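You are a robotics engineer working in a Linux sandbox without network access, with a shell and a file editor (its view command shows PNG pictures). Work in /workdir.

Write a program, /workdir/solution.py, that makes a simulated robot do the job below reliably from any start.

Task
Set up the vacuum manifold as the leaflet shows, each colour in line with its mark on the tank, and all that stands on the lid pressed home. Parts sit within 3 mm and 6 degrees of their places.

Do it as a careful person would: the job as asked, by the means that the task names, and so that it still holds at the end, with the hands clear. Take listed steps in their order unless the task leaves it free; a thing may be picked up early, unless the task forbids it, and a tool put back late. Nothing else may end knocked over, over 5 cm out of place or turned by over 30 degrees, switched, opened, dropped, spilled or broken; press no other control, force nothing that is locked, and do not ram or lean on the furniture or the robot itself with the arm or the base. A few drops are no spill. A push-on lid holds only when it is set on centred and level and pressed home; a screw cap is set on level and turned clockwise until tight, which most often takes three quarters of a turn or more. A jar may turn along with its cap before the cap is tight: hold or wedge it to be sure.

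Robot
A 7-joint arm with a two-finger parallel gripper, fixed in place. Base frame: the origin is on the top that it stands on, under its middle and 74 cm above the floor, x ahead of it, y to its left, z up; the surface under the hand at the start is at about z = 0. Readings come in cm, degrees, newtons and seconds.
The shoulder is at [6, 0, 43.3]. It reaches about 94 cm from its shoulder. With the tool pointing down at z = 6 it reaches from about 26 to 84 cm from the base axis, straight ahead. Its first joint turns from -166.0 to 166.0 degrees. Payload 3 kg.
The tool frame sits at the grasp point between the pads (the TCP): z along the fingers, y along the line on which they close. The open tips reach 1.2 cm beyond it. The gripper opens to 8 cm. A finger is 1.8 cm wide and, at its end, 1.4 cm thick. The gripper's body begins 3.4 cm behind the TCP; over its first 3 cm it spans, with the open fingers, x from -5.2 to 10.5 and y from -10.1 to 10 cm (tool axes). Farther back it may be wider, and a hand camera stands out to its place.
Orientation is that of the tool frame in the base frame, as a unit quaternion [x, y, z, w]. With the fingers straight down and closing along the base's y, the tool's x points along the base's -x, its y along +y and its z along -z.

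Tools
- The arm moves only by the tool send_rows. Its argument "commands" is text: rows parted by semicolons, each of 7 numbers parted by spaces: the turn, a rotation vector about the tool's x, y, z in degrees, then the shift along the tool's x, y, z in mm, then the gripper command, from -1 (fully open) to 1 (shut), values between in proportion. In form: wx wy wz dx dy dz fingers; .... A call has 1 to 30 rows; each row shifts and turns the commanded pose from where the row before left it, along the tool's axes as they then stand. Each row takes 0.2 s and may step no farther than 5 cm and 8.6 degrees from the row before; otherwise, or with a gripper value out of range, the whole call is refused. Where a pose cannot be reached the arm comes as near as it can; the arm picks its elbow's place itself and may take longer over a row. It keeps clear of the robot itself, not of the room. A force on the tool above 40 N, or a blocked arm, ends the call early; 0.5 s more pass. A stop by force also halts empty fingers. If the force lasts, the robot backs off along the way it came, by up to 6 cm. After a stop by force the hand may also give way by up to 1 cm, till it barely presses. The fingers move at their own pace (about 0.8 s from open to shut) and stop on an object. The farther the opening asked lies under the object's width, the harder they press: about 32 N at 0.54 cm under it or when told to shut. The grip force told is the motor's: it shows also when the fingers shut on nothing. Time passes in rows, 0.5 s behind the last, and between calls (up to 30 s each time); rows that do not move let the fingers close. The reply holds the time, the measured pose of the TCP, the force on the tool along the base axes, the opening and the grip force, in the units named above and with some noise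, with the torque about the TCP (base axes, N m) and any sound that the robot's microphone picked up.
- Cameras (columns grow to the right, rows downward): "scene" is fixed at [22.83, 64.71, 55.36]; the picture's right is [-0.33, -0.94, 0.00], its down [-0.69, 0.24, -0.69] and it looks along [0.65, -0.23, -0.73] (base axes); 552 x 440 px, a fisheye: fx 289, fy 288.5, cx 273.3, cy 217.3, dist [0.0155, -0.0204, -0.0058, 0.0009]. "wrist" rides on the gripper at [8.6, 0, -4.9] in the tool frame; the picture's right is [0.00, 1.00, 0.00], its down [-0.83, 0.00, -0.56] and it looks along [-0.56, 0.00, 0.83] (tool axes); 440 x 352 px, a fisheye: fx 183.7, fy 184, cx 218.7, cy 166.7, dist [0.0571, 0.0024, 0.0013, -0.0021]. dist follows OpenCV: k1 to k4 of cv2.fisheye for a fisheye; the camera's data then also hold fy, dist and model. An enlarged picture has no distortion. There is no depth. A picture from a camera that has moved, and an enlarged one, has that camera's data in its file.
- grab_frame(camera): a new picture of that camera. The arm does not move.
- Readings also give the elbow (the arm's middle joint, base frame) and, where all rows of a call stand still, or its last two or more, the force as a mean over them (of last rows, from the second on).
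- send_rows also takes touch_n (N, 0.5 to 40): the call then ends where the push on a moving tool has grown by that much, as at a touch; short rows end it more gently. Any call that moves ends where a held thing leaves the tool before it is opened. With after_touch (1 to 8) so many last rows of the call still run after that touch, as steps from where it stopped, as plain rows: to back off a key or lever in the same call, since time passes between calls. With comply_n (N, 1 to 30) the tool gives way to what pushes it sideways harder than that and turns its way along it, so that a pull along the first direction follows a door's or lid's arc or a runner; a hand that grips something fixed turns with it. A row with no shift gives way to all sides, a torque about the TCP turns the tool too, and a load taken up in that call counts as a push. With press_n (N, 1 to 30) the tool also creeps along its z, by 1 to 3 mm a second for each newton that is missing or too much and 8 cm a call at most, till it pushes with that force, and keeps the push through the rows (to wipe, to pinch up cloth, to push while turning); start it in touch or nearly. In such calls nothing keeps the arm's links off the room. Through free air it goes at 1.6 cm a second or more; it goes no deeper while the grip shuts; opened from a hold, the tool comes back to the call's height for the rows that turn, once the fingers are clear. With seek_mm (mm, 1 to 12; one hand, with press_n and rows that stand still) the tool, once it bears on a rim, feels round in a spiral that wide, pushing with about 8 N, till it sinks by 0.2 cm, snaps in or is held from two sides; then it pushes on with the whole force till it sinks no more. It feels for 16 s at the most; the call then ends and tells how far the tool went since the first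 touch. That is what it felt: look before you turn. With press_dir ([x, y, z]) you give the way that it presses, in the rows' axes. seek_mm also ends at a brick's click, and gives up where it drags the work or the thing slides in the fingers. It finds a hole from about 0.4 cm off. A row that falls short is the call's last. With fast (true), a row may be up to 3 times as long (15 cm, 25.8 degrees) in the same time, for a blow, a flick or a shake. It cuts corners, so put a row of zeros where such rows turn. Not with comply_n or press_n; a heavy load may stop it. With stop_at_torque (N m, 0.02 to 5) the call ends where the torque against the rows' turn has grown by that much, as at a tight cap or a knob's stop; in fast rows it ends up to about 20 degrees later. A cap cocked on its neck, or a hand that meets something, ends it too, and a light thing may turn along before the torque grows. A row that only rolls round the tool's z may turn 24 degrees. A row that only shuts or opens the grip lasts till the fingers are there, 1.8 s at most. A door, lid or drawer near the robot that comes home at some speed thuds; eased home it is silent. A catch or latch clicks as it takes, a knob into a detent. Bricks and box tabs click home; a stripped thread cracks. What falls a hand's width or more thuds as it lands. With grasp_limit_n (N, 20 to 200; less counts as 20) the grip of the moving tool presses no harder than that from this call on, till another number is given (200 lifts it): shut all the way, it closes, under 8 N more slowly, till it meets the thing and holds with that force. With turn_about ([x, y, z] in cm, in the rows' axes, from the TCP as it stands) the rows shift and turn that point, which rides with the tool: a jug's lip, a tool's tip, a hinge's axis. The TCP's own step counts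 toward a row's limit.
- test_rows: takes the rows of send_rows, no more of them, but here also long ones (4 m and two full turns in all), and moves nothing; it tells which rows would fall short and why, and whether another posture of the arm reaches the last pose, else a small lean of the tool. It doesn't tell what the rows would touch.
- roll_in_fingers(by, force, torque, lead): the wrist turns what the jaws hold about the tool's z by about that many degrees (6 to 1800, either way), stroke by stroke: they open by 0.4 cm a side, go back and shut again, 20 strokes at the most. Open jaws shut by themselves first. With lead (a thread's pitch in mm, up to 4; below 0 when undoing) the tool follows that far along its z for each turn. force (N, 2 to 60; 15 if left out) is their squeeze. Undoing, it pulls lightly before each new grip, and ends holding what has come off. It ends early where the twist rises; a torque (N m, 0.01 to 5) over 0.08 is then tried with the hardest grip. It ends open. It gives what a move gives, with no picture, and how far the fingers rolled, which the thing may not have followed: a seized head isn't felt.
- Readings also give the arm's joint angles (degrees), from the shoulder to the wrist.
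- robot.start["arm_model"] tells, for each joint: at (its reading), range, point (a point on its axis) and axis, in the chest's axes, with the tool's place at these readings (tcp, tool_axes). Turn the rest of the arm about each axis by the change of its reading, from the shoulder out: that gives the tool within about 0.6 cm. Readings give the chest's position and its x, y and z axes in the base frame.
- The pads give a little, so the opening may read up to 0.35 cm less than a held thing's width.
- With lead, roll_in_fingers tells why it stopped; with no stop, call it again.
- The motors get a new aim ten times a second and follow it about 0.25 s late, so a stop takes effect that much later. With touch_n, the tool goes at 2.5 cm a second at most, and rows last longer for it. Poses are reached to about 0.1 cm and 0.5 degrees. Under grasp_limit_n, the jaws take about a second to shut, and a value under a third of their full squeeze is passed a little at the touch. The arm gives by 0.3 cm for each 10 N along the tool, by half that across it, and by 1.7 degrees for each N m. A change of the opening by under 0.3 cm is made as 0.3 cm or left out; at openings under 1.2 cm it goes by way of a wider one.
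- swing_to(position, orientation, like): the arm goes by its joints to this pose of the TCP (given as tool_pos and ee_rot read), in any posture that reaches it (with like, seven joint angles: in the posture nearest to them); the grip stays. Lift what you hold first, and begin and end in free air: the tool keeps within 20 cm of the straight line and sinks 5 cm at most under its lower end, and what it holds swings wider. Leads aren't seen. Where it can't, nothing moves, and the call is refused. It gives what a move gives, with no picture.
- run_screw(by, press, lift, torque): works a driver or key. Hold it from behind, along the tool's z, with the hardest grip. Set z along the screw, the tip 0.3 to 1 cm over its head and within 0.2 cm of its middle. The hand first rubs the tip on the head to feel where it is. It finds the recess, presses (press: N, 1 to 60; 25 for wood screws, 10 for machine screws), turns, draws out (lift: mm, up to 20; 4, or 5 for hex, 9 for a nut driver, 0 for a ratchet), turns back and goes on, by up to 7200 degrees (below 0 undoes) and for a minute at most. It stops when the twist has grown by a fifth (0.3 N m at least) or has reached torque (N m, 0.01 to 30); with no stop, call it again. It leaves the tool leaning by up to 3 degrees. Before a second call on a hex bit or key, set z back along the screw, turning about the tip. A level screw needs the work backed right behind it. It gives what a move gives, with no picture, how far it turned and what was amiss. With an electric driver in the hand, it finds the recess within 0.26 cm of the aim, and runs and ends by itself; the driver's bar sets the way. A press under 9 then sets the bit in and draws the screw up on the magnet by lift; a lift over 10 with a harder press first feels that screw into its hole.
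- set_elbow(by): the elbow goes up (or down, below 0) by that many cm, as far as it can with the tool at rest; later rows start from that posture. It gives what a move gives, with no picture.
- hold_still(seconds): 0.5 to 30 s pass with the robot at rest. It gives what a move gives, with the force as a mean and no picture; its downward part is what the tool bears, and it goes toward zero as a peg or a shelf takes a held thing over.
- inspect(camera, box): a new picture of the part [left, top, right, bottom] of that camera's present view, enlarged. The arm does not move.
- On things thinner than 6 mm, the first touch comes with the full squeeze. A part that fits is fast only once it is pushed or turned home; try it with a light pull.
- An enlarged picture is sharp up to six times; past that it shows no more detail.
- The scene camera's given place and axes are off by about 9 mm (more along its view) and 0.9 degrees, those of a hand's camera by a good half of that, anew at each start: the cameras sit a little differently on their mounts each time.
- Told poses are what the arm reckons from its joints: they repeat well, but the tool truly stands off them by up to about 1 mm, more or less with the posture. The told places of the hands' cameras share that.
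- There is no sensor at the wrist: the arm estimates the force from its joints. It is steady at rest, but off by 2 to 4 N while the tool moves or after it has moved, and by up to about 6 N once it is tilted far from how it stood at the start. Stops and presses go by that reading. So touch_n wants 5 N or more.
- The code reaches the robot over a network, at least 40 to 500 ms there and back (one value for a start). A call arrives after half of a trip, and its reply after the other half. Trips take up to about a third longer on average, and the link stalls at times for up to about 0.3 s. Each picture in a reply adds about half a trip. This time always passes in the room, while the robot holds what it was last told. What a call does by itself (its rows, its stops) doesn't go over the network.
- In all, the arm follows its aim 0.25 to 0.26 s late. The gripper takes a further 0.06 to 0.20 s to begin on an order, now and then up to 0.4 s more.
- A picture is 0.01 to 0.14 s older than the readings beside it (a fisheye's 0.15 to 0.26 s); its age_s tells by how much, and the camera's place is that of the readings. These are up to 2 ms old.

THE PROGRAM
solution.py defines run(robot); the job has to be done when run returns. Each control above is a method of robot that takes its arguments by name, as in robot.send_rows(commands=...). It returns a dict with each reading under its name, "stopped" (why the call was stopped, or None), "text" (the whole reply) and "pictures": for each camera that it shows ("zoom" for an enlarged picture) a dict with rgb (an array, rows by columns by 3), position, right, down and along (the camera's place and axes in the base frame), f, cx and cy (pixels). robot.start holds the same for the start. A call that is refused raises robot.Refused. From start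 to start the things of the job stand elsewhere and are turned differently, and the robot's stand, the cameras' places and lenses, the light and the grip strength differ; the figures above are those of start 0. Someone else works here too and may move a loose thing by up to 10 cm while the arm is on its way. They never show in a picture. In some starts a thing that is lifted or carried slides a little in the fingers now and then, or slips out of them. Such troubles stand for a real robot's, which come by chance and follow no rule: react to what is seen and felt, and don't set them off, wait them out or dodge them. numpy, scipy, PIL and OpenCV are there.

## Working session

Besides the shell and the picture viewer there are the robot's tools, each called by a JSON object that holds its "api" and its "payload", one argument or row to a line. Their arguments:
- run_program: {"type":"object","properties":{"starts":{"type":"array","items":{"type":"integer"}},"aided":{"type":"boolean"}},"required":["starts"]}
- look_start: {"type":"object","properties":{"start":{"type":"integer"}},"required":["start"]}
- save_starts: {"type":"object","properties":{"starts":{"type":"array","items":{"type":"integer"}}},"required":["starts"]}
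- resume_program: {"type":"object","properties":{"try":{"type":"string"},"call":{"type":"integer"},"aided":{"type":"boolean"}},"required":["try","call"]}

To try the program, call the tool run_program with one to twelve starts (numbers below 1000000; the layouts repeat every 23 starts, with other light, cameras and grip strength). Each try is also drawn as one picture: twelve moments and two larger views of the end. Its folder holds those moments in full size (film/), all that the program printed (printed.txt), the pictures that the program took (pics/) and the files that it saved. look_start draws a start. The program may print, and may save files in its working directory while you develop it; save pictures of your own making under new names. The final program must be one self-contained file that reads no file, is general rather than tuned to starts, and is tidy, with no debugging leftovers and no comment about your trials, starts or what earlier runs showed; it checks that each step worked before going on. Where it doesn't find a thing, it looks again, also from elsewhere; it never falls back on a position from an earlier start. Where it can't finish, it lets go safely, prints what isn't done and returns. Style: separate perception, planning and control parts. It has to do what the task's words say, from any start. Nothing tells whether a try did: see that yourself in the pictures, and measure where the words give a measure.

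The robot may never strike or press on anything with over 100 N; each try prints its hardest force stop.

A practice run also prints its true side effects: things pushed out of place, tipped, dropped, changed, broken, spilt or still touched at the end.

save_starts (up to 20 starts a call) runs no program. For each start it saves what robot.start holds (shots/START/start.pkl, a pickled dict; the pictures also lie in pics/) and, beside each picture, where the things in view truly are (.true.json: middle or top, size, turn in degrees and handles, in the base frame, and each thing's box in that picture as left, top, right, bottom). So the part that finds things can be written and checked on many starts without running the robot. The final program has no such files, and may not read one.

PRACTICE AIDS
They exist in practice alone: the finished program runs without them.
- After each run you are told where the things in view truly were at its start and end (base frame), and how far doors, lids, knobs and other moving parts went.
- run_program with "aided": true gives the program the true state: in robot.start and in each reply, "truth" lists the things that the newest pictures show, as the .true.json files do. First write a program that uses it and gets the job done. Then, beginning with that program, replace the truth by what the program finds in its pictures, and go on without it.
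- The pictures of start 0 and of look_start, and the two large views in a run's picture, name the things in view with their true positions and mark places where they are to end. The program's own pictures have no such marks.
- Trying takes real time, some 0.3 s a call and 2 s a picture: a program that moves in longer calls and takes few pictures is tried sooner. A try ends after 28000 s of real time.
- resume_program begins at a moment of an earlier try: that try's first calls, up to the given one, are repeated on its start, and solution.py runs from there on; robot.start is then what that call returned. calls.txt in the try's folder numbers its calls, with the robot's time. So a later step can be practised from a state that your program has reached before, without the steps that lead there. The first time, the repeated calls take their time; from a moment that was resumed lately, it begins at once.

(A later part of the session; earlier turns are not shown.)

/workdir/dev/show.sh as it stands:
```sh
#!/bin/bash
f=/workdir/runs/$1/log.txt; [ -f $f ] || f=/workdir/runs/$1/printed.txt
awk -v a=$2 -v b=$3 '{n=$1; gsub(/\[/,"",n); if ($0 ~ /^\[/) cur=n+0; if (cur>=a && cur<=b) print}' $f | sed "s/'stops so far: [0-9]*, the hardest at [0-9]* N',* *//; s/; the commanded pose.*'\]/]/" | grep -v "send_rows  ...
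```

{"api": "run_program", "payload": {
  "starts": [2,3,6,11,15,19],
  "aided": true
}}

```text
start 2: the program ran to its end; ended at 700 s after 341 calls; force stops 0; side effects: none; picture: runs/036_start2/film.png
truly, at the start (base frame, cm): manifold tank middle [51.0, -13.7, 4.3], turned 180.0 degrees; vial carrier middle [78.5, -14.5, 3.2], turned 154.0 degrees; manifold lid middle [19.6, -18.5, 1.9], turned 175.0 degrees; red vial middle [68.2, -1.6, 3.3], turned -171.0 degrees; yellow vial middle [78.1, 0.0, 3.3], turned -171.0 degrees; green vial middle [63.3, -2.4, 3.3], turned -171.0 degrees; blue vial middle [73.2, -0.8, 3.3], turned -171.0 degrees; red tap middle [72.2, 4.9, 2.9], turned -171.0 degrees; red cartridge middle [26.4, 1.1, 4.3], turned 163.0 degrees; yellow tap middle [62.4, 3.3, 2.9], turned -171.0 degrees; yellow cartridge middle [36.0, -1.8, 4.3], turned 163.0 degrees; green tap middle [77.2, 5.7, 2.9], turned -171.0 degrees; green cartridge middle [31.2, -0.4, 4.3], turned 163.0 degrees; blue tap middle [67.3, 4.1, 2.9], turned -171.0 degrees; blue cartridge middle [40.8, -3.2, 4.3], turned 163.0 degrees; black stopper middle [42.4, 2.1, 2.3], turned 163.0 degrees
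truly, at the end (base frame, cm): manifold tank middle [51.0, -13.7, 4.3], turned 180.0 degrees; vial carrier middle [52.1, -13.7, 4.4], turned 180.0 degrees; manifold lid middle [52.1, -13.7, 9.9], turned 180.0 degrees; red vial middle [68.2, -1.6, 3.3], turned -171.0 degrees; yellow vial middle [78.1, 0.0, 3.3], turned -171.0 degrees; green vial middle [63.3, -2.4, 3.3], turned -171.0 degrees; blue vial middle [45.4, -13.7, 4.5], turned 32.0 degrees; red tap middle [72.3, 4.9, 2.9], turned -173.0 degrees; red cartridge middle [26.4, 1.1, 4.3], turned 163.0 degrees; yellow tap middle [62.4, 3.3, 2.9], turned -171.0 degrees; yellow cartridge middle [36.0, -1.8, 4.3], turned 163.0 degrees; green tap middle [78.8, -13.5, 1.0], turned 175.0 degrees; green cartridge middle [31.2, -0.4, 4.3], turned 163.0 degrees; blue tap middle [67.3, 4.1, 2.9], turned -171.0 degrees; blue cartridge middle [40.8, -3.2, 4.3], turned 163.0 degrees; black stopper middle [52.9, -8.2, 0.8], turned 180.0 degrees
snaps 0 events 44

start 3: the program ran to its end; ended at 796 s after 424 calls; force stops 0; side effects: none; picture: runs/036_start3/film.png
truly, at the start (base frame, cm): manifold tank middle [53.4, -8.6, 4.3], turned -164.0 degrees; vial carrier middle [84.7, -10.2, 3.2], turned -156.0 degrees; manifold lid middle [23.3, -11.0, 1.9], turned -167.0 degrees; red vial middle [70.2, 7.6, 3.3], turned -170.0 degrees; yellow vial middle [80.1, 9.3, 3.3], turned -170.0 degrees; green vial middle [65.3, 6.8, 3.3], turned -170.0 degrees; blue vial middle [75.1, 8.5, 3.3], turned -170.0 degrees; red tap middle [74.2, 14.2, 2.9], turned -170.0 degrees; red cartridge middle [26.2, 10.5, 4.3], turned 159.0 degrees; yellow tap middle [64.3, 12.5, 2.9], turned -170.0 degrees;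 yellow cartridge middle [35.5, 7.0, 4.3], turned 159.0 degrees; green tap middle [79.1, 15.0, 2.9], turned -170.0 degrees; green cartridge middle [30.8, 8.8, 4.3], turned 159.0 degrees; blue tap middle [69.3, 13.3, 2.9], turned -170.0 degrees; blue cartridge middle [40.2, 5.3, 4.3], turned 159.0 degrees; black stopper middle [42.1, 10.4, 2.3], turned 159.0 degrees
truly, at the end (base frame, cm): manifold tank middle [53.4, -8.6, 4.3], turned -164.0 degrees; vial carrier middle [54.4, -8.3, 4.4], turned -164.0 degrees; manifold lid middle [54.5, -8.2, 9.9], turned -163.0 degrees; red vial middle [70.2, 7.7, 3.3], turned -171.0 degrees; yellow vial middle [80.1, 9.3, 3.3], turned -171.0 degrees; green vial middle [65.3, 6.9, 3.3], turned -171.0 degrees; blue vial middle [75.1, 8.5, 3.3], turned -171.0 degrees; red tap middle [60.9, -6.0, 11.7], turned -164.0 degrees; red cartridge middle [26.2, 10.5, 4.3], turned 159.0 degrees; yellow tap middle [57.8, -6.9, 11.7], turned -163.0 degrees; yellow cartridge middle [57.9, -7.2, 16.1], turned -72.0 degrees; green tap middle [79.1, 15.0, 2.9], turned -171.0 degrees; green cartridge middle [30.8, 8.8, 4.3], turned 159.0 degrees; blue tap middle [47.9, -9.9, 11.7], turned -163.0 degrees; blue cartridge middle [40.2, 5.3, 4.3], turned 160.0 degrees; black stopper middle [42.1, 10.4, 2.3], turned 159.0 degrees
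snaps 4 events 28

start 6: the program ran to its end; ended at 659 s after 307 calls; force stops 3, the hardest at 40 N; side effects: none; picture: runs/036_start6/film.png
truly, at the start (base frame, cm): manifold tank middle [54.9, -17.9, 4.3], turned 178.0 degrees; vial carrier middle [85.6, -17.1, 3.2], turned 165.0 degrees; manifold lid middle [22.4, -24.5, 1.9], turned -179.0 degrees; red vial middle [70.7, -6.7, 3.3], turned -174.0 degrees; yellow vial middle [80.7, -5.7, 3.3], turned -174.0 degrees; green vial middle [65.8, -7.2, 3.3], turned -174.0 degrees; blue vial middle [75.7, -6.2, 3.3], turned -174.0 degrees; red tap middle [75.1, -0.4, 2.9], turned -174.0 degrees; red cartridge middle [27.3, -3.1, 4.3], turned -168.0 degrees; yellow tap middle [65.2, -1.5, 2.9], turned -174.0 degrees; yellow cartridge middle [37.1, -0.9, 4.3], turned -168.0 degrees; green tap middle [80.1, 0.1, 2.9], turned -174.0 degrees; green cartridge middle [32.2, -2.0, 4.3], turned -168.0 degrees; blue tap middle [70.1, -1.0, 2.9], turned -174.0 degrees; blue cartridge middle [42.0, 0.1, 4.3], turned -168.0 degrees; black stopper middle [40.8, 5.5, 2.3], turned -168.0 degrees
truly, at the end (base frame, cm): manifold tank middle [54.9, -17.9, 4.3], turned 178.0 degrees; vial carrier middle [56.1, -17.9, 4.4], turned 178.0 degrees; manifold lid middle [56.1, -17.8, 9.9], turned 178.0 degrees; red vial middle [70.7, -6.7, 3.3], turned -174.0 degrees; yellow vial middle [80.7, -5.7, 3.3], turned -174.0 degrees; green vial middle [65.7, -7.2, 3.3], turned -174.0 degrees; red tap middle [62.9, -17.8, 11.7], turned 177.0 degrees; red cartridge middle [27.3, -3.1, 4.3], turned -168.0 degrees; yellow tap middle [65.2, -1.5, 2.9], turned -174.0 degrees; yellow cartridge middle [37.1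, -0.9, 4.3], turned -168.0 degrees; green tap middle [73.6, -5.4, 2.5], turned -49.0 degrees; green cartridge middle [32.2, -2.0, 4.3], turned -168.0 degrees; blue tap middle [70.1, -1.0, 2.9], turned -174.0 degrees; blue cartridge middle [42.0, 0.1, 4.3], turned -168.0 degrees; vacuum gauge middle [27.6, 2.6, 2.6], turned -168.0 degrees; vial holder middle [72.9, -3.7, 0.9], turned -174.0 degrees
snaps 1 events 31

start 11: the program ran to its end; ended at 879 s after 402 calls; force stops 0; side effects: none; picture: runs/036_start11/film.png
truly, at the start (base frame, cm): manifold tank middle [53.0, -7.3, 4.3], turned 178.0 degrees; vial carrier middle [81.5, -9.5, 3.2], turned 171.0 degrees; manifold lid middle [23.1, -12.5, 1.9], turned 171.0 degrees; red vial middle [65.9, 7.2, 3.3], turned 164.0 degrees; yellow vial middle [75.5, 4.5, 3.3], turned 164.0 degrees; green vial middle [61.1, 8.6, 3.3], turned 164.0 degrees; blue vial middle [70.7, 5.9, 3.3], turned 164.0 degrees; red tap middle [72.3, 11.4, 2.9], turned 164.0 degrees; red cartridge middle [29.0, 8.0, 4.3], turned 162.0 degrees; yellow tap middle [62.6, 14.2, 2.9], turned 164.0 degrees; yellow cartridge middle [38.5, 5.0, 4.3], turned 162.0 degrees; green tap middle [77.1, 10.1, 2.9], turned 164.0 degrees; green cartridge middle [33.8, 6.5, 4.3], turned 162.0 degrees; blue tap middle [67.5, 12.8, 2.9], turned 164.0 degrees; blue cartridge middle [43.3, 3.4, 4.3], turned 162.0 degrees; black stopper middle [45.0, 8.7, 2.3], turned 162.0 degrees
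truly, at the end (base frame, cm): manifold tank middle [53.0, -7.3, 4.3], turned 178.0 degrees; vial carrier middle [54.1, -7.3, 4.4], turned 178.0 degrees; manifold lid middle [54.2, -7.4, 9.9], turned 178.0 degrees; red vial middle [65.9, 7.2, 3.3], turned 164.0 degrees; yellow vial middle [75.5, 4.5, 3.3], turned 164.0 degrees; green vial middle [61.1, 8.6, 3.3], turned 164.0 degrees; blue vial middle [70.7, 5.9, 3.3], turned 164.0 degrees; red tap middle [61.0, -7.3, 11.7], turned 178.0 degrees; red cartridge middle [29.0, 8.0, 4.3], turned 162.0 degrees; yellow tap middle [62.6, 14.2, 2.9], turned 164.0 degrees; yellow cartridge middle [38.5, 5.0, 4.3], turned 162.0 degrees; green tap middle [77.1, 10.1, 2.9], turned 164.0 degrees; green cartridge middle [33.8, 6.5, 4.3], turned 162.0 degrees; blue tap middle [47.4, -6.8, 11.7], turned 177.0 degrees; blue cartridge middle [48.8, 1.3, 0.9], turned -54.0 degrees; black stopper middle [45.0, 8.7, 2.3], turned 162.0 degrees
snaps 2 events 24

start 15: the program ran to its end; ended at 654 s after 257 calls; force stops 0; side effects: none; picture: runs/036_start15/film.png
truly, at the start (base frame, cm): manifold tank middle [19.0, 52.5, 4.3], turned -97.0 degrees; vial carrier middle [18.4, 81.1, 3.2], turned -65.0 degrees; manifold lid middle [20.3, 21.3, 1.9], turned -68.0 degrees; red vial middle [3.5, 64.0, 3.3], turned -63.0 degrees; yellow vial middle [-1.0, 72.9, 3.3], turned -63.0 degrees; green vial middle [5.8, 59.6, 3.3], turned -63.0 degrees; blue vial middle [1.2, 68.5, 3.3], turned -63.0 degrees; red tap middle [-3.9, 65.8, 2.9], turned -63.0 degrees; red cartridge middle [7.0, 32.1, 4.3], turned -74.0 degrees; yellow tap middle [0.6, 56.9, 2.9], turned -63.0 degrees; yellow cartridge middle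 [4.3, 41.7, 4.3], turned -74.0 degrees; green tap middle [-6.2, 70.3, 2.9], turned -63.0 degrees; green cartridge middle [5.6, 36.9, 4.3], turned -74.0 degrees; blue tap middle [-1.6, 61.4, 2.9], turned -63.0 degrees; blue cartridge middle [2.9, 46.6, 4.3], turned -74.0 degrees; black stopper middle [-2.4, 45.1, 2.3], turned -74.0 degrees
truly, at the end (base frame, cm): manifold tank middle [19.0, 52.5, 4.3], turned -97.0 degrees; vial carrier middle [19.1, 53.6, 4.4], turned -97.0 degrees; manifold lid middle [19.1, 53.6, 9.9], turned -97.0 degrees; red vial middle [3.5, 64.0, 3.3], turned -62.0 degrees; yellow vial middle [-1.0, 72.9, 3.3], turned -63.0 degrees; green vial middle [5.8, 59.6, 3.3], turned -63.0 degrees; blue vial middle [1.2, 68.5, 3.3], turned -63.0 degrees; red tap middle [-3.9, 65.8, 2.9], turned -63.0 degrees; red cartridge middle [7.0, 32.1, 4.3], turned -74.0 degrees; yellow tap middle [0.6, 56.9, 2.9], turned -63.0 degrees; yellow cartridge middle [4.3, 41.9, 4.3], turned -75.0 degrees; green tap middle [19.2, 31.2, 1.0], turned 70.0 degrees; green cartridge middle [5.6, 36.9, 4.3], turned -74.0 degrees; blue tap middle [-1.6, 61.4, 2.9], turned -63.0 degrees; blue cartridge middle [2.9, 46.6, 4.3], turned -74.0 degrees; black stopper middle [-2.4, 45.1, 2.3], turned -74.0 degrees
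snaps 1 events 38

start 19: the program ran to its end; ended at 759 s after 332 calls; force stops 0; side effects: none; picture: runs/036_start19/film.png
truly, at the start (base frame, cm): manifold tank middle [41.2, -32.3, 4.3], turned 134.0 degrees; vial carrier middle [66.4, -50.7, 3.2], turned 132.0 degrees; manifold lid middle [22.3, -9.7, 1.9], turned 135.0 degrees; red vial middle [67.7, -36.5, 3.3], turned 154.0 degrees; yellow vial middle [76.7, -40.9, 3.3], turned 154.0 degrees; green vial middle [63.2, -34.3, 3.3], turned 154.0 degrees; blue vial middle [72.2, -38.7, 3.3], turned 154.0 degrees; red tap middle [74.7, -33.5, 2.9], turned 154.0 degrees; red cartridge middle [31.4, -4.6, 4.3], turned 133.0 degrees; yellow tap middle [65.8, -29.1, 2.9], turned 154.0 degrees; yellow cartridge middle [38.2, -11.8, 4.3], turned 133.0 degrees; green cartridge middle [34.8, -8.2, 4.3], turned 133.0 degrees; blue tap middle [70.3, -31.3, 2.9], turned 154.0 degrees; blue cartridge middle [41.7, -15.5, 4.3], turned 133.0 degrees; black stopper middle [45.7, -11.7, 2.3], turned 133.0 degrees; black stopper middle [42.2, -8.1, 2.3], turned 133.0 degrees
truly, at the end (base frame, cm): manifold tank middle [41.2, -32.3, 4.3], turned 134.0 degrees; vial carrier middle [41.9, -33.0, 4.4], turned 134.0 degrees; manifold lid middle [41.9, -33.1, 9.9], turned 134.0 degrees; red vial middle [67.7, -36.6, 3.3], turned 154.0 degrees; yellow vial middle [76.7, -41.0, 3.3], turned 154.0 degrees; green vial middle [63.2, -34.4, 3.3], turned 154.0 degrees; blue vial middle [37.2, -28.1, 4.5], turned -112.0 degrees; red tap middle [74.7, -33.6, 2.9], turned 167.0 degrees; red cartridge middle [31.4, -4.6, 4.3], turned 133.0 degrees; yellow tap middle [44.6, -35.5, 11.7], turned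 132.0 degrees; yellow cartridge middle [39.6, -15.1, 2.6], turned -166.0 degrees; green tap middle [54.4, -25.9, 1.0], turned -160.0 degrees; green cartridge middle [34.8, -8.2, 4.3], turned 133.0 degrees; blue tap middle [70.1, -31.2, 2.9], turned 179.0 degrees; blue cartridge middle [41.7, -15.5, 4.3], turned 133.0 degrees; black stopper middle [45.7, -11.7, 2.3], turned 133.0 degrees
snaps 1 events 39
```

```bash
cd /workdir; for d in runs/036*; do echo == $d; grep -v "slid\|not right\|slipped out\|TRUE seated\|heard: thud" $d/events.txt | cut -c1-170 | head -50; done
```

```text
== runs/036_start11
72 SLIP stopper at [40.56  2.84 16.18]
205 GAVE UP stopper the stopper has fallen and is nowhere to be seen [([45.0, 8.7, 2.3], 0, 162.0)]
216 SLIP red tap at [70.71  1.69 20.29]
243   FOUND red tap [71.31 -5.41  0.64] went [ 1.61 -6.91] tilt 90 calls 20 err (array([-0.01,  0.01,  0.06]), 90)
243   RELAY red tap phi 30 lean 0 op 5.8 to [81.7  -7.25]
278   FOUND red tap [84.01 -7.75  0.64] went [ 0.37 -0.78] tilt 90 calls 21 err (array([ 0.09, -0.05,  0.06]), 90)
285   PUT toppled red tap into vial tray lean 65
306    TRUE held red tap [-0.09 -0.01  0.03] yaw -13.1 tilt 2/0.2
309    TRUE held red tap [-0.06 -0.02  0.02] yaw -13.3 tilt 2/0.3
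318 twist red tap 10.6
337 RECOVERED red tap
376 SLIP blue cartridge at [45.29  4.16 23.78]
400   FOUND blue cartridge [48.73  1.34  0.92] went [ 5.14 -0.87] tilt 88 calls 13 err (array([ 0.07, -0.04, -0.02]), 88)
400 GAVE UP blue cartridge there is no free way to the blue cartridge [([48.8, 1.3, 0.9], 88, -54.0)]
== runs/036_start15
22 Trying again, because the carrier is not where it was.
84 SLIP stopper at [ 3.56 42.17 20.9 ]
100   FOUND stopper [ 2.15 41.5   2.47] went [-2.66  0.55] tilt 92 calls 11 err None
100   RELAY stopper phi -60 lean -30 op 4.0 to [19. 20.]
127   FOUND stopper [17.68 20.29  0.63] went [-1.38 -0.81] tilt 89 calls 15 err None
134   PUT toppled stopper into lid lean 40
145 RECOVERED stopper
156 SLIP green tap at [ 4.83 64.49 20.08]
199   FOUND green tap [16.85 73.47  1.34] went [11.52 11.48] tilt 112 calls 43 err (array([ 0.15, -0.27, -0.34]), 111)
199   RELAY green tap phi 30 lean 0 op 4.4 to [19. 32.]
225   FOUND green tap [19.24 31.53  1.28] went [1.   0.44] tilt 111 calls 13 err (array([ 0.06,  0.27, -0.28]), 111)
231   PUT toppled green tap into lid lean 80
234 out of reach, approached as far as the arm can: row 14 (row 14: the ar [15.7, -25.2, 79.8, 156.9, -33.7, 31.6, 118.8]
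234 Trying again, because the arm fell short of its aim.
234   PUT toppled green tap into lid lean 80
236 out of reach, approached as far as the arm can: row 3 (row 3: the arm  [24.5, -27.2, 73.6, 156.6, -35.5, 36.2, 118.7]
236 Trying again, because the arm fell short of its aim.
236   PUT toppled green tap into lid lean 80
238 out of reach, approached as far as the arm can: row 2 (row 2: the arm  [31.7, -29.4, 68.4, 156.4, -37.1, 40.1, 118.5]
238 Trying again, because the arm fell short of its aim.
238   PUT toppled green tap into lid lean 80
240 out of reach, approached as far as the arm can: row 1 (row 1: the arm  [35.8, -33.2, 65.0, 156.5, -34.0, 41.6, 113.7]
240 Trying again, because the arm fell short of its aim.
240   PUT toppled green tap into lid lean 80
242 out of reach, approached as far as the arm can: row 1 (row 1: the arm  [37.6, -33.3, 64.2, 156.6, -36.6, 42.5, 115.6]
242 Trying again, because the arm fell short of its aim.
242   PUT toppled green tap into lid lean 80
244 out of reach, approached as far as the arm can: row 1 (row 1: the arm  [38.6, -35.1, 63.2, 156.6, -34.2, 42.7, 112.8]
244 Trying again, because the arm fell short of its aim.
244   PUT toppled green tap into lid lean 80
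247 out of reach, approached as far as the arm can: row 1 (row 1: the arm  [38.7, -35.2, 63.0, 156.6, -34.1, 42.8, 112.6]
247 Trying again, because the arm fell short of its aim.
247 GAVE UP green tap the green tap could not be put in its place [([11.1, 39.8, 34.3], 26, 101.0)]
== runs/036_start19
53 SLIP blue vial at [ 67.03 -32.57  15.  ]
108   FOUND blue vial [ 67.61 -33.08   4.71] went [ 1.67 -1.28] tilt 1 calls 49 err (array([-0.01, -0.02, -0.01]), 0)
129 RECOVERED blue vial
188 SLIP green tap at [ 70.95 -35.74  16.7 ]
217   FOUND green tap [ 73.65 -32.54   3.11] went [5.44 3.12] tilt 112 calls 23 err (array([-0.35, -0.06, -0.31]), 111)
217   RELAY green tap phi 45 lean 0 op 4.6 to [ 55. -24.]
252   FOUND green tap [ 55.99 -24.77   1.44] went [1.99 0.43] tilt 38 calls 20 err (array([-0.09,  0.17, -0.44]), 111)
258 Trying again, because the green tap is not where it was.
269   FOUND green tap [ 54.69 -25.44   1.27] went [-1.3  -0.68] tilt 111 calls 11 err (array([-0.29, -0.16, -0.27]), 111)
275   PUT toppled green tap into lid lean 85
278 out of reach, approached as far as the arm can: row 2 (row 2: joint 5, [71.1, 74.8, -63.0, 126.7, 163.4, -32.3, -57.4]
278 Trying again, because the arm fell short of its aim.
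278   PUT toppled green tap into lid lean 85
279 out of reach, approached as far as the arm can: row 2 (row 2: joint 5, [74.6, 70.7, -71.0, 129.5, 163.3, -32.8, -65.1]
279 Trying again, because the arm fell short of its aim.
279   PUT toppled green tap into lid lean 85
281 out of reach, approached as far as the arm can: row 1 (row 1: joint 5, [76.8, 68.6, -76.7, 130.7, 163.9, -32.8, -70.5]
281 Trying again, because the arm fell short of its aim.
281   PUT toppled green tap into lid lean 85
283 out of reach, approached as far as the arm can: row 1 (row 1: joint 5, [76.7, 68.8, -76.4, 130.8, 163.9, -32.6, -70.3]
283 Trying again, because the arm fell short of its aim.
283   PUT toppled green tap into lid lean 85
285 out of reach, approached as far as the arm can: row 1 (row 1: joint 5, [76.7, 69.2, -76.3, 130.9, 163.7, -32.6, -70.0]
285 Trying again, because the arm fell short of its aim.
285   PUT toppled green tap into lid lean 85
287 out of reach, approached as far as the arm can: row 1 (row 1: joint 5, [76.6, 69.1, -76.3, 131.0, 163.5, -32.5, -69.8]
287 Trying again, because the arm fell short of its aim.
287 GAVE UP green tap the green tap could not be put in its place [([44.0, -17.2, 34.0], 10, 5.0)]
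307 SLIP yellow cartridge at [ 39.75 -12.38  18.01]
329   FOUND yellow cartridge [ 39.59 -15.08   2.59] went [-1.69 -1.82] tilt 90 calls 15 err (array([ 0.01, -0.02,  0.01]), 90)
329 GAVE UP yellow cartridge there is no free way to the yellow cartridge [([39.6, -15.1, 2.6], 90, -166.0)]
== runs/036_start2
48 SLIP blue vial at [76.44 -2.34 19.51]
70   FOUND blue vial [77.71 -5.89  0.82] went [ 2.47 -3.97] tilt 90 calls 16 err (array([-0.01, -0.01, -0.02]), 90)
77   PUT toppled blue vial into vial tray lean 60
109 sought vial True [ 0.05 -0.08  0.06]
112 RECOVERED blue vial
144 SLIP stopper at [50.59 -3.12 14.35]
175   FOUND stopper [52.9  -8.18  0.74] went [ 1.79 -3.2 ] tilt 95 calls 25 err (array([ 0.  , -0.02,  0.06]), 96)
175 GAVE UP stopper there is no free way to the stopper [([52.9, -8.2, 0.8], 96, 179.0)]
187 SLIP green tap at [68.76  2.13 15.61]
211   FOUND green tap [71.09  4.38  3.09] went [5.07 1.17] tilt 111 calls 18 err (array([-0.29, -0.18, -0.29]), 111)
211   RELAY green tap phi -75 lean 0 op 6.8 to [ 79.   -12.84]
237   FOUND green tap [ 79.39 -12.91   1.29] went [ 0.39 -1.77] tilt 111 calls 13 err (array([-0.29, -0.09, -0.29]), 111)
244   PUT toppled green tap into lid lean 80
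256 out of reach, approached as far as the arm can: row 1 (row 1: joint 2, [96.4, 99.0, -50.2, 153.1, 11.1, -3.2, 117.8]
256 Trying again, because the arm fell short of its aim.
256   PUT toppled green tap into lid lean 80
267 out of reach, approached as far as the arm can: row 3 (row 3: joint 2, [95.4, 98.8, -50.0, 152.4, 12.6, -3.3, 116.3]
267 Trying again, because the arm fell short of its aim.
267   PUT toppled green tap into lid lean 80
278 out of reach, approached as far as the arm can: row 2 (row 2: joint 2, [96.0, 99.0, -50.0, 153.0, 11.6, -3.7, 117.4]
278 Trying again, because the arm fell short of its aim.
278   PUT toppled green tap into lid lean 80
286 out of reach, approached as far as the arm can: row 5 (row 5: joint 2, [96.2, 98.7, -50.1, 152.8, 10.1, -2.9, 118.7]
292 out of reach, approached as far as the arm can: row 3 (row 3: joint 2, [96.6, 98.7, -50.0, 153.1, 10.5, -2.8, 118.4]
292 Trying again, because the arm fell short of its aim.
292   PUT toppled green tap into lid lean 80
300 out of reach, approached as far as the arm can: row 4 (row 4: joint 2, [96.2, 98.8, -50.0, 152.6, 10.6, -2.7, 118.5]
300 Trying again, because the arm fell short of its aim.
300   PUT toppled green tap into lid lean 80
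311 out of reach, approached as far as the arm can: row 3 (row 3: joint 2, [95.8, 98.7, -50.6, 152.7, 9.1, -3.1, 119.3]
311 Trying again, because the arm fell short of its aim.
311   PUT toppled green tap into lid lean 80
322 out of reach, approached as far as the arm can: row 2 (row 2: joint 2, [96.0, 98.8, -50.3, 153.0, 10.7, -3.4, 118.0]
322 Trying again, because the arm fell short of its aim.
322 GAVE UP green tap the green tap could not be put in its place [([48.5, -13.7, 12.8], 1, 33.0)]
== runs/036_start3
74 SLIP red tap at [72.59 12.58 13.29]
101   FOUND red tap [71.13 17.88  1.29] went [-0.4   7.44] tilt 111 calls 20 err (array([-0.13, -0.28, -0.29]), 111)
101   RELAY red tap phi -15 lean 0 op 4.4 to [55.  8.]
130   FOUND red tap [55.37  8.05  1.28] went [0.5  0.09] tilt 111 calls 16 err (array([-0.17, -0.25, -0.28]), 111)
136   PUT toppled red tap into lid lean 65
148 twist red tap -92.5
169 twist red tap -3.5
188 RECOVERED red tap
227 SLIP blue tap at [60.2   2.19 15.61]
238   FOUND blue tap [61.4   4.65  0.64] went [2.33 3.26] tilt 89 calls 11 err (array([-0.5 ,  0.15,  0.06]), 90)
238   RELAY blue tap phi 0 lean 0 op 4.3 to [79.45 -8.78]
264   FOUND blue tap [79.5  -7.59  0.63] went [0.29 0.21] tilt 90 calls 14 err (array([-0.5 , -0.41,  0.07]), 90)
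272   PUT toppled blue tap into vial tray lean 65
296    TRUE held blue tap [-0.07 -0.61  0.06] yaw -166.0 tilt 1/0.2
299    TRUE held blue tap [-0.13 -0.64  0.1 ] yaw -166.4 tilt 1/0.2
308 twist blue tap 165.8
343 RECOVERED blue tap
355 SLIP yellow cartridge at [41.54  1.82 15.59]
377   FOUND yellow cartridge [35.07 -2.81  0.88] went [-8.29 -2.87] tilt 88 calls 14 err (array([0.03, 0.01, 0.02]), 88)
383   PUT toppled yellow cartridge into cartridge tray lean 80
398 sought cartridge True [0.03 0.09 0.07]
422 RECOVERED yellow cartridge
== runs/036_start6
49 SLIP blue vial at [74.18 -8.74 14.07]
71   FOUND blue vial [ 75.4  -12.1    0.83] went [ 2.17 -3.17] tilt 89 calls 16 err (array([-0.  ,  0.  , -0.03]), 90)
71   RELAY blue vial phi 0 lean 0 op 2.8 to [49.35 -0.95]
96   FOUND blue vial [51.16  0.09  0.9 ] went [0.03 0.04] tilt 88 calls 12 err (array([-0.06, -0.09, -0.1 ]), 90)
101   PUT toppled blue vial into vial tray lean 40
129 RECOVERED blue vial
133 Trying again, because the lid is not where it was.
143 stopped in row 1: the force on the tool passed its limit at 40 N (the  [-81.5, 40.6, 14.8, 162.5, 24.1, -24.1, -93.5]
143 Trying again, because the arm was stopped in row 1: the force on the tool passed its limit at 40 N (the readings are from after the stop).
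157 stopped in row 1: the force on the tool passed its limit at 40 N (the  [-58.3, 40.7, -15.7, 162.3, -25.8, -24.0, -47.0]
158 stopped in row 1: the force on the tool passed its limit at 40 N (the  [-58.3, 40.7, -15.7, 162.4, -25.9, -23.9, -47.0]
158 Trying again, because the arm was stopped in row 1: the force on the tool passed its limit at 40 N (the readings are from after the stop).
178    TRUE held lid [-0.03  0.05  0.57] yaw -0.1 tilt 0/0.4
199 SLIP red tap at [75.15 -2.04 15.47]
220   FOUND red tap [72.03  3.64  0.64] went [-3.94  7.06] tilt 90 calls 14 err (array([-0.03, -0.04,  0.06]), 90)
227   PUT toppled red tap into vial tray lean 45
250    TRUE held red tap [0.12 0.03 0.12] yaw -16.5 tilt 0/0.1
253    TRUE held red tap [0.12 0.01 0.04] yaw -16.3 tilt 0/0.1
262 twist red tap 16.7
281 RECOVERED red tap
293 SLIP green tap at [70.36 -6.8  23.9 ]
304   FOUND green tap [73.93 -5.85  2.44] went [5.67 1.68] tilt 90 calls 11 err (array([-0.33,  0.45,  0.06]), 90)
304 GAVE UP green tap there is no free way to the green tap [([73.6, -5.4, 2.5], 90, -49.0)]
```

```bash
cd /workdir; dev/show.sh 036_start6 129 180 250 | grep -v "fit candidates" | cut -c1-250 | head -70; echo; dev/show.sh 035_start9 121 150 250 | grep -v "fit candidates" | head -50
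```

```text
[129 251]    fit stands_right blue vial sup 0.64 n 48 [-0.05  0.02  0.12  0.07 -0.5   0.  ]
[129 251]    TRUE seated blue vial [ 0.03 -0.01  0.02] yaw -89.2 tilt 0/0.0
[129 251] EVENT RECOVERED blue vial
[129 251] GRASP lid [ 29.36 -56.12   3.3  -56.74  -0.  ] ways 15 15
[131 256] SWING [20.4, 2.8, -42.2, 143.0, 3.9, 35.2, 36.7] [-12.7, 2.2, -9.4, 143.1, 1.4, 35.1, 38.5] [-0.01  0.03  0.01] None
[133 263]    fit locate lid sup 0.04 n 12 [-0.29  0.19 -0.01 -0.   -0.    1.09]
[133 263] PRINT Trying again, because the lid is not where it was.
[135 268] SWING [-18.0, -10.3, -40.1, 155.5, -12.0, 33.3, -48.2] [-53.1, -8.1, -3.3, 155.8, -0.7, 32.2, -56.5] [-0.02 -0.04 -0.03] None
[138 272] GRASP lid [ 27.67 -70.04   3.3  -70.99   0.  ] ways 16 16
[140 281]    fit locate lid sup 0.78 n 198 [ 0.03  0.11 -0.06 -0.   -0.   -0.01]
[143 288]       ~  ['stopped in row 1: the force on the tool passed its limit at 40 N (the readings are from after the stop)'] [15.37, -26.22, 3.26] F [0.2, -3.5, 10.9] op 2.47
[143 288] EVENT stopped in row 1: the force on the tool passed its limit at 40 N (the  [-81.5, 40.6, 14.8, 162.5, 24.1, -24.1, -93.5]
[143 288] PRINT Trying again, because the arm was stopped in row 1: the force on the tool passed its limit at 40 N (the readings are from after the stop).
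[145 292] SWING [-51.3, -23.2, -23.1, 169.0, -16.3, 33.7, -60.3] [-70.6, -21.6, 0.3, 169.1, 0.1, 32.5, -71.6] [ 0.01 -0.04  0.05] None
[150 316]       ~  ['stopped in row 9: TOUCH'] [15.41, -26.11, 3.62] F [-0.9, -0.6, -3.2] op 2.47
[151 317] GRASP lid [ 27.77 -70.17   3.24 -71.11  -0.  ] ways 16 16
[153 322] SWING [-91.7, -23.4, 25.9, 168.7, 18.5, 34.1, -83.8] [-71.6, -21.6, 1.7, 169.2, 1.5, 32.7, -72.1] [ 0.   -0.05  0.  ] None
[155 326]    fit locate lid sup 0.75 n 190 [-0.03 -0.04 -0.05 -0.   -0.   -0.35]
[157 331]       ~  ['stopped in row 1: the force on the tool passed its limit at 40 N (the readings are from after the stop)'] [15.5, -26.13, 3.26] F [-6.6, 0.5, 27.4] op 2.47
[157 331] EVENT stopped in row 1: the force on the tool passed its limit at 40 N (the  [-58.3, 40.7, -15.7, 162.3, -25.8, -24.0, -47.0]
[158 332]       ~  ['stopped in row 1: the force on the tool passed its limit at 40 N (the readings are from after the stop)'] [15.48, -26.1, 3.27] F [-0.3, -4.9, -0.5] op 2.47
[158 332] EVENT stopped in row 1: the force on the tool passed its limit at 40 N (the  [-58.3, 40.7, -15.7, 162.4, -25.9, -23.9, -47.0]
[158 332] PRINT Trying again, because the arm was stopped in row 1: the force on the tool passed its limit at 40 N (the readings are from after the stop).
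[160 336] SWING [-90.0, -23.4, 24.2, 168.9, 17.0, 34.0, -82.4] [-71.2, -21.6, 1.5, 169.2, 1.0, 32.6, -71.3] [ 0.04  0.01 -0.02] None
[166 361] GRASP lid [ 27.74 -70.07   3.25 -70.66  -0.  ] ways 16 16
[168 367] SWING [-52.1, -22.7, -21.7, 168.9, -15.1, 33.2, -60.1] [-71.4, -21.6, 1.5, 169.3, 1.0, 32.2, -71.4] [-0.03 -0.01  0.  ] None
[170 370]    fit locate lid sup 0.77 n 188 [-0.    0.07 -0.04 -0.   -0.   -0.13]
[175 383] SWING [-96.3, -8.9, 27.4, 155.4, 7.4, 32.9, -76.0] [-69.8, -8.1, -0.4, 155.8, 0.4, 32.2, -71.1] [ 0.01 -0.04 -0.02] None
[177 389]    fit locate tank sup 0.90 n 132 [ 0.25 -0.03 -0.03  0.   -0.   -0.19]
[178 389]    fit see_held lid sup 0.64 n 138 [-0.02  0.03 -0.05 -0.02  0.09  0.02]
[178 389]    SEE locate_held lid step [-0.02  0.03  0.72 -0.02  0.09  0.02] foot [-0.02  0.03  0.72]
[178 389] EVENT    TRUE held lid [-0.03  0.05  0.57] yaw -0.1 tilt 0/0.4
[178 389]    TRUE held-after lid [-0.01  0.01 -0.15] yaw -0.0 tilt 0/0.5
[178 389] EVENT slid lid [-0.02 -0.04 -0.72 -0.02 -0.09 -0.02]
[180 403]    fit locate tank sup 0.91 n 266 [ 0.01 -0.02 -0.    0.   -0.    0.02]

[121 228]    fit stands_right yellow vial sup 0.70 n 46 [ 0.02 -0.01  0.12 -0.12  0.49  0.  ]
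[121 228]    TRUE seated yellow vial [0.02 0.04 0.02] yaw -42.7 tilt 0/0.0
[121 228] EVENT RECOVERED yellow vial
[121 228] GRASP lid [  20.84  -36.51    3.42 -202.96   12.  ] ways 17 20
[123 233] SWING [17.4, 8.5, -23.7, 135.2, 5.9, 37.2, -17.6] [-5.4, 7.9, -1.2, 135.2, 0.5, 37.2, -13.9] [-0.01 -0.04  0.02] None
[126 243]    fit locate lid sup 0.77 n 180 [ 0.02  0.04 -0.06 -0.    0.   -0.  ]
[129 250]       ~  ['stopped in row 8: the held thing left the tool'] [25.58, -10.63, 6.11] F [-1.3, -0.5, -1.3] op 0.0
[129 250] EVENT stopped in row 8: the held thing left the tool [-14.6, 30.2, -20.2, 167.2, -44.4, -6.9, -161.2]
[129 250] PRINT Trying again, because it slipped out of the fingers.
[133 260] GRASP lid [  20.73  -32.7     3.42 -201.88   12.  ] ways 17 22
[134 266] SWING [-54.8, -1.1, 26.0, 121.7, 0.5, 79.5, -0.6] [-54.8, -1.1, 26.0, 121.7, 0.5, 79.4, -0.6] [0. 0. 0.] None
[137 276]    fit locate lid sup 0.79 n 183 [-0.01  0.04 -0.05 -0.    0.   -0.04]
[140 282]       ~  ['stopped in row 1: the force on the tool passed its limit at 40 N (the readings are from after the stop)'] [23.48, -11.29, 3.33] F [0.3, 0.0, -0.2] op 2.48
[140 282] EVENT stopped in row 1: the force on the tool passed its limit at 40 N (the  [-11.9, 40.4, -23.8, 165.7, -42.3, -16.3, -161.1]
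[140 282] PRINT Trying again, because the arm was stopped in row 1: the force on the tool passed its limit at 40 N (the readings are from after the stop).
[146 315]       ~  ['stopped in row 25: TOUCH'] [23.34, -11.22, 3.35] F [-0.5, 0.6, -3.4] op 2.48
[147 316] GRASP lid [  20.75  -32.78    3.37 -201.92   12.  ] ways 17 20
[149 322] SWING [-44.4, -28.2, 16.5, 171.2, 4.4, 47.5, -203.3] [-28.6, -27.3, -2.5, 171.2, -7.7, 47.8, -194.4] [-0.01  0.04 -0.03] None
```

```bash
cd /workdir; grep -H "passed its limit" runs/0[23]*/events.txt | grep -v Trying | cut -c1-190; sed -n 135,160p runs/036_start6/calls.txt | cut -c1-260
```

```text
runs/024_start45/events.txt:129 stopped in row 2: the force on the tool passed its limit at 40 N (the  [-36.1, 46.4, -33.4, 163.0, -53.4, -26.4, -151.3]
runs/029_start49/events.txt:137 stopped in row 1: the force on the tool passed its limit at 40 N (the  [-2.5, 39.3, -27.4, 162.4, -55.4, -5.1, 14.7]
runs/029_start51/events.txt:315 stopped in row 3: the force on the tool passed its limit at 40 N (the  [28.9, 29.6, 1.7, 125.1, -2.1, 25.3, -0.1]
runs/031_start57/events.txt:271 stopped in row 4: the force on the tool passed its limit at 40 N (the  [-13.0, 29.3, 4.8, 125.8, -5.9, 25.0, -1.3]
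runs/032_start1/events.txt:45 stopped in row 2: the force on the tool passed its limit at 40 N (the  [-58.1, 39.6, -26.2, 161.7, -45.3, -12.4, 4.7]
runs/032_start1/events.txt:57 stopped in row 1: the force on the tool passed its limit at 40 N (the  [-57.7, 40.1, -27.3, 161.1, -49.5, -12.7, 8.6]
runs/035_start9/events.txt:140 stopped in row 1: the force on the tool passed its limit at 40 N (the  [-11.9, 40.4, -23.8, 165.7, -42.3, -16.3, -161.1]
runs/036_start6/events.txt:143 stopped in row 1: the force on the tool passed its limit at 40 N (the  [-81.5, 40.6, 14.8, 162.5, 24.1, -24.1, -93.5]
runs/036_start6/events.txt:157 stopped in row 1: the force on the tool passed its limit at 40 N (the  [-58.3, 40.7, -15.7, 162.3, -25.8, -24.0, -47.0]
runs/036_start6/events.txt:158 stopped in row 1: the force on the tool passed its limit at 40 N (the  [-58.3, 40.7, -15.7, 162.4, -25.9, -23.9, -47.0]
135 268.5 s swing_to
136 272.0 s send_rows
137 272.2 s grab_frame
138 273.6 s inspect
139 281.2 s send_rows
140 281.4 s inspect
141 285.3 s send_rows
142 286.6 s send_rows
143 287.8 s send_rows
144 290.4 s send_rows
145 291.9 s swing_to
146 293.6 s send_rows
147 300.3 s send_rows
148 307.0 s send_rows
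149 313.7 s send_rows
150 316.2 s send_rows
151 317.3 s send_rows
152 320.9 s send_rows
153 322.5 s swing_to
154 326.0 s send_rows
155 326.2 s inspect
156 329.8 s send_rows
157 331.1 s send_rows
158 331.9 s send_rows
159 334.5 s send_rows
160 336.0 s swing_to
```

```bash
cd /workdir; for a in "036_start2 237 258" "036_start15 225 238" "036_start19 269 281"; do echo == $a; dev/show.sh $a 330 | grep -v "fit fit_fallen\|fit cand" | cut -c1-300 | head -16; done; sed -n 230,238p runs/036_start15/calls.txt;  sed -n 274,281p runs/036_start19/calls.txt
```

```text
== 036_start2 237 258
[237 514] EVENT   FOUND green tap [ 79.39 -12.91   1.29] went [ 0.39 -1.77] tilt 111 calls 13 err (array([-0.29, -0.09, -0.29]), 111)
[237 514] GRASP green tap [ 74.05  -8.65   1.67 -94.79 -31.2 ] ways 14 14
[239 521] SWING [-32.4, 28.8, 24.9, 106.4, -15.9, 47.7, -181.9] [-9.6, 26.4, -0.1, 106.8, -0.1, 46.4, -191.9] [0.02 0.02 0.02] None
[244 535] EVENT   PUT toppled green tap into lid lean 80
[249 548]    fit locate lid sup 0.74 n 139 [ 0.05 -0.02 -0.11  0.    0.    0.14]
[251 552]    fit locate lid sup 0.73 n 130 [ 0.05 -0.21 -0.02 -0.   -0.   -0.22]
[251 552]    lower tap home [ 47.88 -12.56  13.28]
[253 555]       ~  ['stopped in row 5: TOUCH'] [47.82, -12.49, 14.12] F [-2.4, -0.8, -0.9] op 1.2
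[256 558]       ~  ['out of reach, approached as far as the arm can: row 1 (row 1: joint 2, 7 at its end (1 is at the shoulder); short by 0.4 cm and 1.0 degrees)'] [47.94, -12.61, 14.6] F [-2.6, -1.2, -1.2] op 1.2
[256 558] EVENT out of reach, approached as far as the arm can: row 1 (row 1: joint 2, [96.4, 99.0, -50.2, 153.1, 11.1, -3.2, 117.8]
[256 558] PRINT Trying again, because the arm fell short of its aim.
[256 558] EVENT   PUT toppled green tap into lid lean 80
== 036_start15 225 238
[225 573] EVENT   FOUND green tap [19.24 31.53  1.28] went [1.   0.44] tilt 111 calls 13 err (array([ 0.06,  0.27, -0.28]), 111)
[225 573] GRASP green tap [ 34.34  64.25   1.67  93.67 -31.31] ways 14 14
[231 597] EVENT   PUT toppled green tap into lid lean 80
[234 604]       ~  ["out of reach, approached as far as the arm can: row 14 (row 14: the arm would meet the robot's body; short by 0.8 cm and 6.0 degrees)"] [12.54, 39.43, 26.97] F [1.0, -0.9, -0.9] op 1.22
[234 604] EVENT out of reach, approached as far as the arm can: row 14 (row 14: the ar [15.7, -25.2, 79.8, 156.9, -33.7, 31.6, 118.8]
[234 604] PRINT Trying again, because the arm fell short of its aim.
[234 604] EVENT   PUT toppled green tap into lid lean 80
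[236 607]       ~  ["out of reach, approached as far as the arm can: row 3 (row 3: the arm would meet the robot's body; short by 2.6 cm and 2.0 degrees)"] [11.8, 39.61, 29.58] F [0.2, -0.7, -0.1] op 1.22
[236 607] EVENT out of reach, approached as far as the arm can: row 3 (row 3: the arm  [24.5, -27.2, 73.6, 156.6, -35.5, 36.2, 118.7]
[236 607] PRINT Trying again, because the arm fell short of its aim.
[236 607] EVENT   PUT toppled green tap into lid lean 80
[238 609]       ~  ["out of reach, approached as far as the arm can: row 2 (row 2: the arm would meet the robot's body; short by 3.1 cm and 3.0 degrees)"] [11.23, 39.66, 32.16] F [-0.5, 0.8, -1.1] op 1.22
[238 609] EVENT out of reach, approached as far as the arm can: row 2 (row 2: the arm  [31.7, -29.4, 68.4, 156.4, -37.1, 40.1, 118.5]
[238 609] PRINT Trying again, because the arm fell short of its aim.
[238 609] EVENT   PUT toppled green tap into lid lean 80
== 036_start19 269 281
[269 584] EVENT   FOUND green tap [ 54.69 -25.44   1.27] went [-1.3  -0.68] tilt 111 calls 11 err (array([-0.29, -0.16, -0.27]), 111)
[269 584] GRASP green tap [  53.45  -26.55    1.65 -136.31  -26.18] ways 14 14
[275 611] EVENT   PUT toppled green tap into lid lean 85
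[278 622]       ~  ['out of reach, approached as far as the arm can: row 2 (row 2: joint 5, 6 at its end (1 is at the shoulder); short by 0.4 cm and 7.0 degrees)'] [44.29, -15.61, 27.0] F [0.4, 0.5, -0.3] op 1.2
[278 622] EVENT out of reach, approached as far as the arm can: row 2 (row 2: joint 5, [71.1, 74.8, -63.0, 126.7, 163.4, -32.3, -57.4]
[278 622] PRINT Trying again, because the arm fell short of its aim.
[278 622] EVENT   PUT toppled green tap into lid lean 85
[279 624]       ~  ['out of reach, approached as far as the arm can: row 2 (row 2: joint 5, 6 at its end (1 is at the shoulder); short by 3.4 cm and 1.0 degrees)'] [44.18, -15.73, 32.58] F [-0.8, -1.3, -0.1] op 1.2
[279 624] EVENT out of reach, approached as far as the arm can: row 2 (row 2: joint 5, [74.6, 70.7, -71.0, 129.5, 163.3, -32.8, -65.1]
[279 624] PRINT Trying again, because the arm fell short of its aim.
[279 624] EVENT   PUT toppled green tap into lid lean 85
[281 626]       ~  ['out of reach, approached as far as the arm can: row 1 (row 1: joint 5, 6 at its end (1 is at the shoulder); short by 2.4 cm and 4.0 degrees)'] [44.13, -15.9, 35.99] F [-0.9, -1.1, 0.1] op 1.2
[281 626] EVENT out of reach, approached as far as the arm can: row 1 (row 1: joint 5, [76.8, 68.6, -76.7, 130.7, 163.9, -32.8, -70.5]
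[281 626] PRINT Trying again, because the arm fell short of its aim.
[281 626] EVENT   PUT toppled green tap into lid lean 85
230 593.2 s send_rows
231 596.6 s send_rows
232 598.0 s send_rows
233 599.5 s send_rows
234 603.5 s send_rows
235 605.1 s send_rows
236 606.6 s send_rows
237 608.0 s send_rows
238 609.4 s send_rows
274 607.6 s send_rows
275 610.9 s send_rows
276 612.1 s send_rows
277 620.9 s send_rows
278 622.1 s send_rows
279 623.5 s send_rows
280 624.7 s send_rows
281 625.7 s send_rows
```

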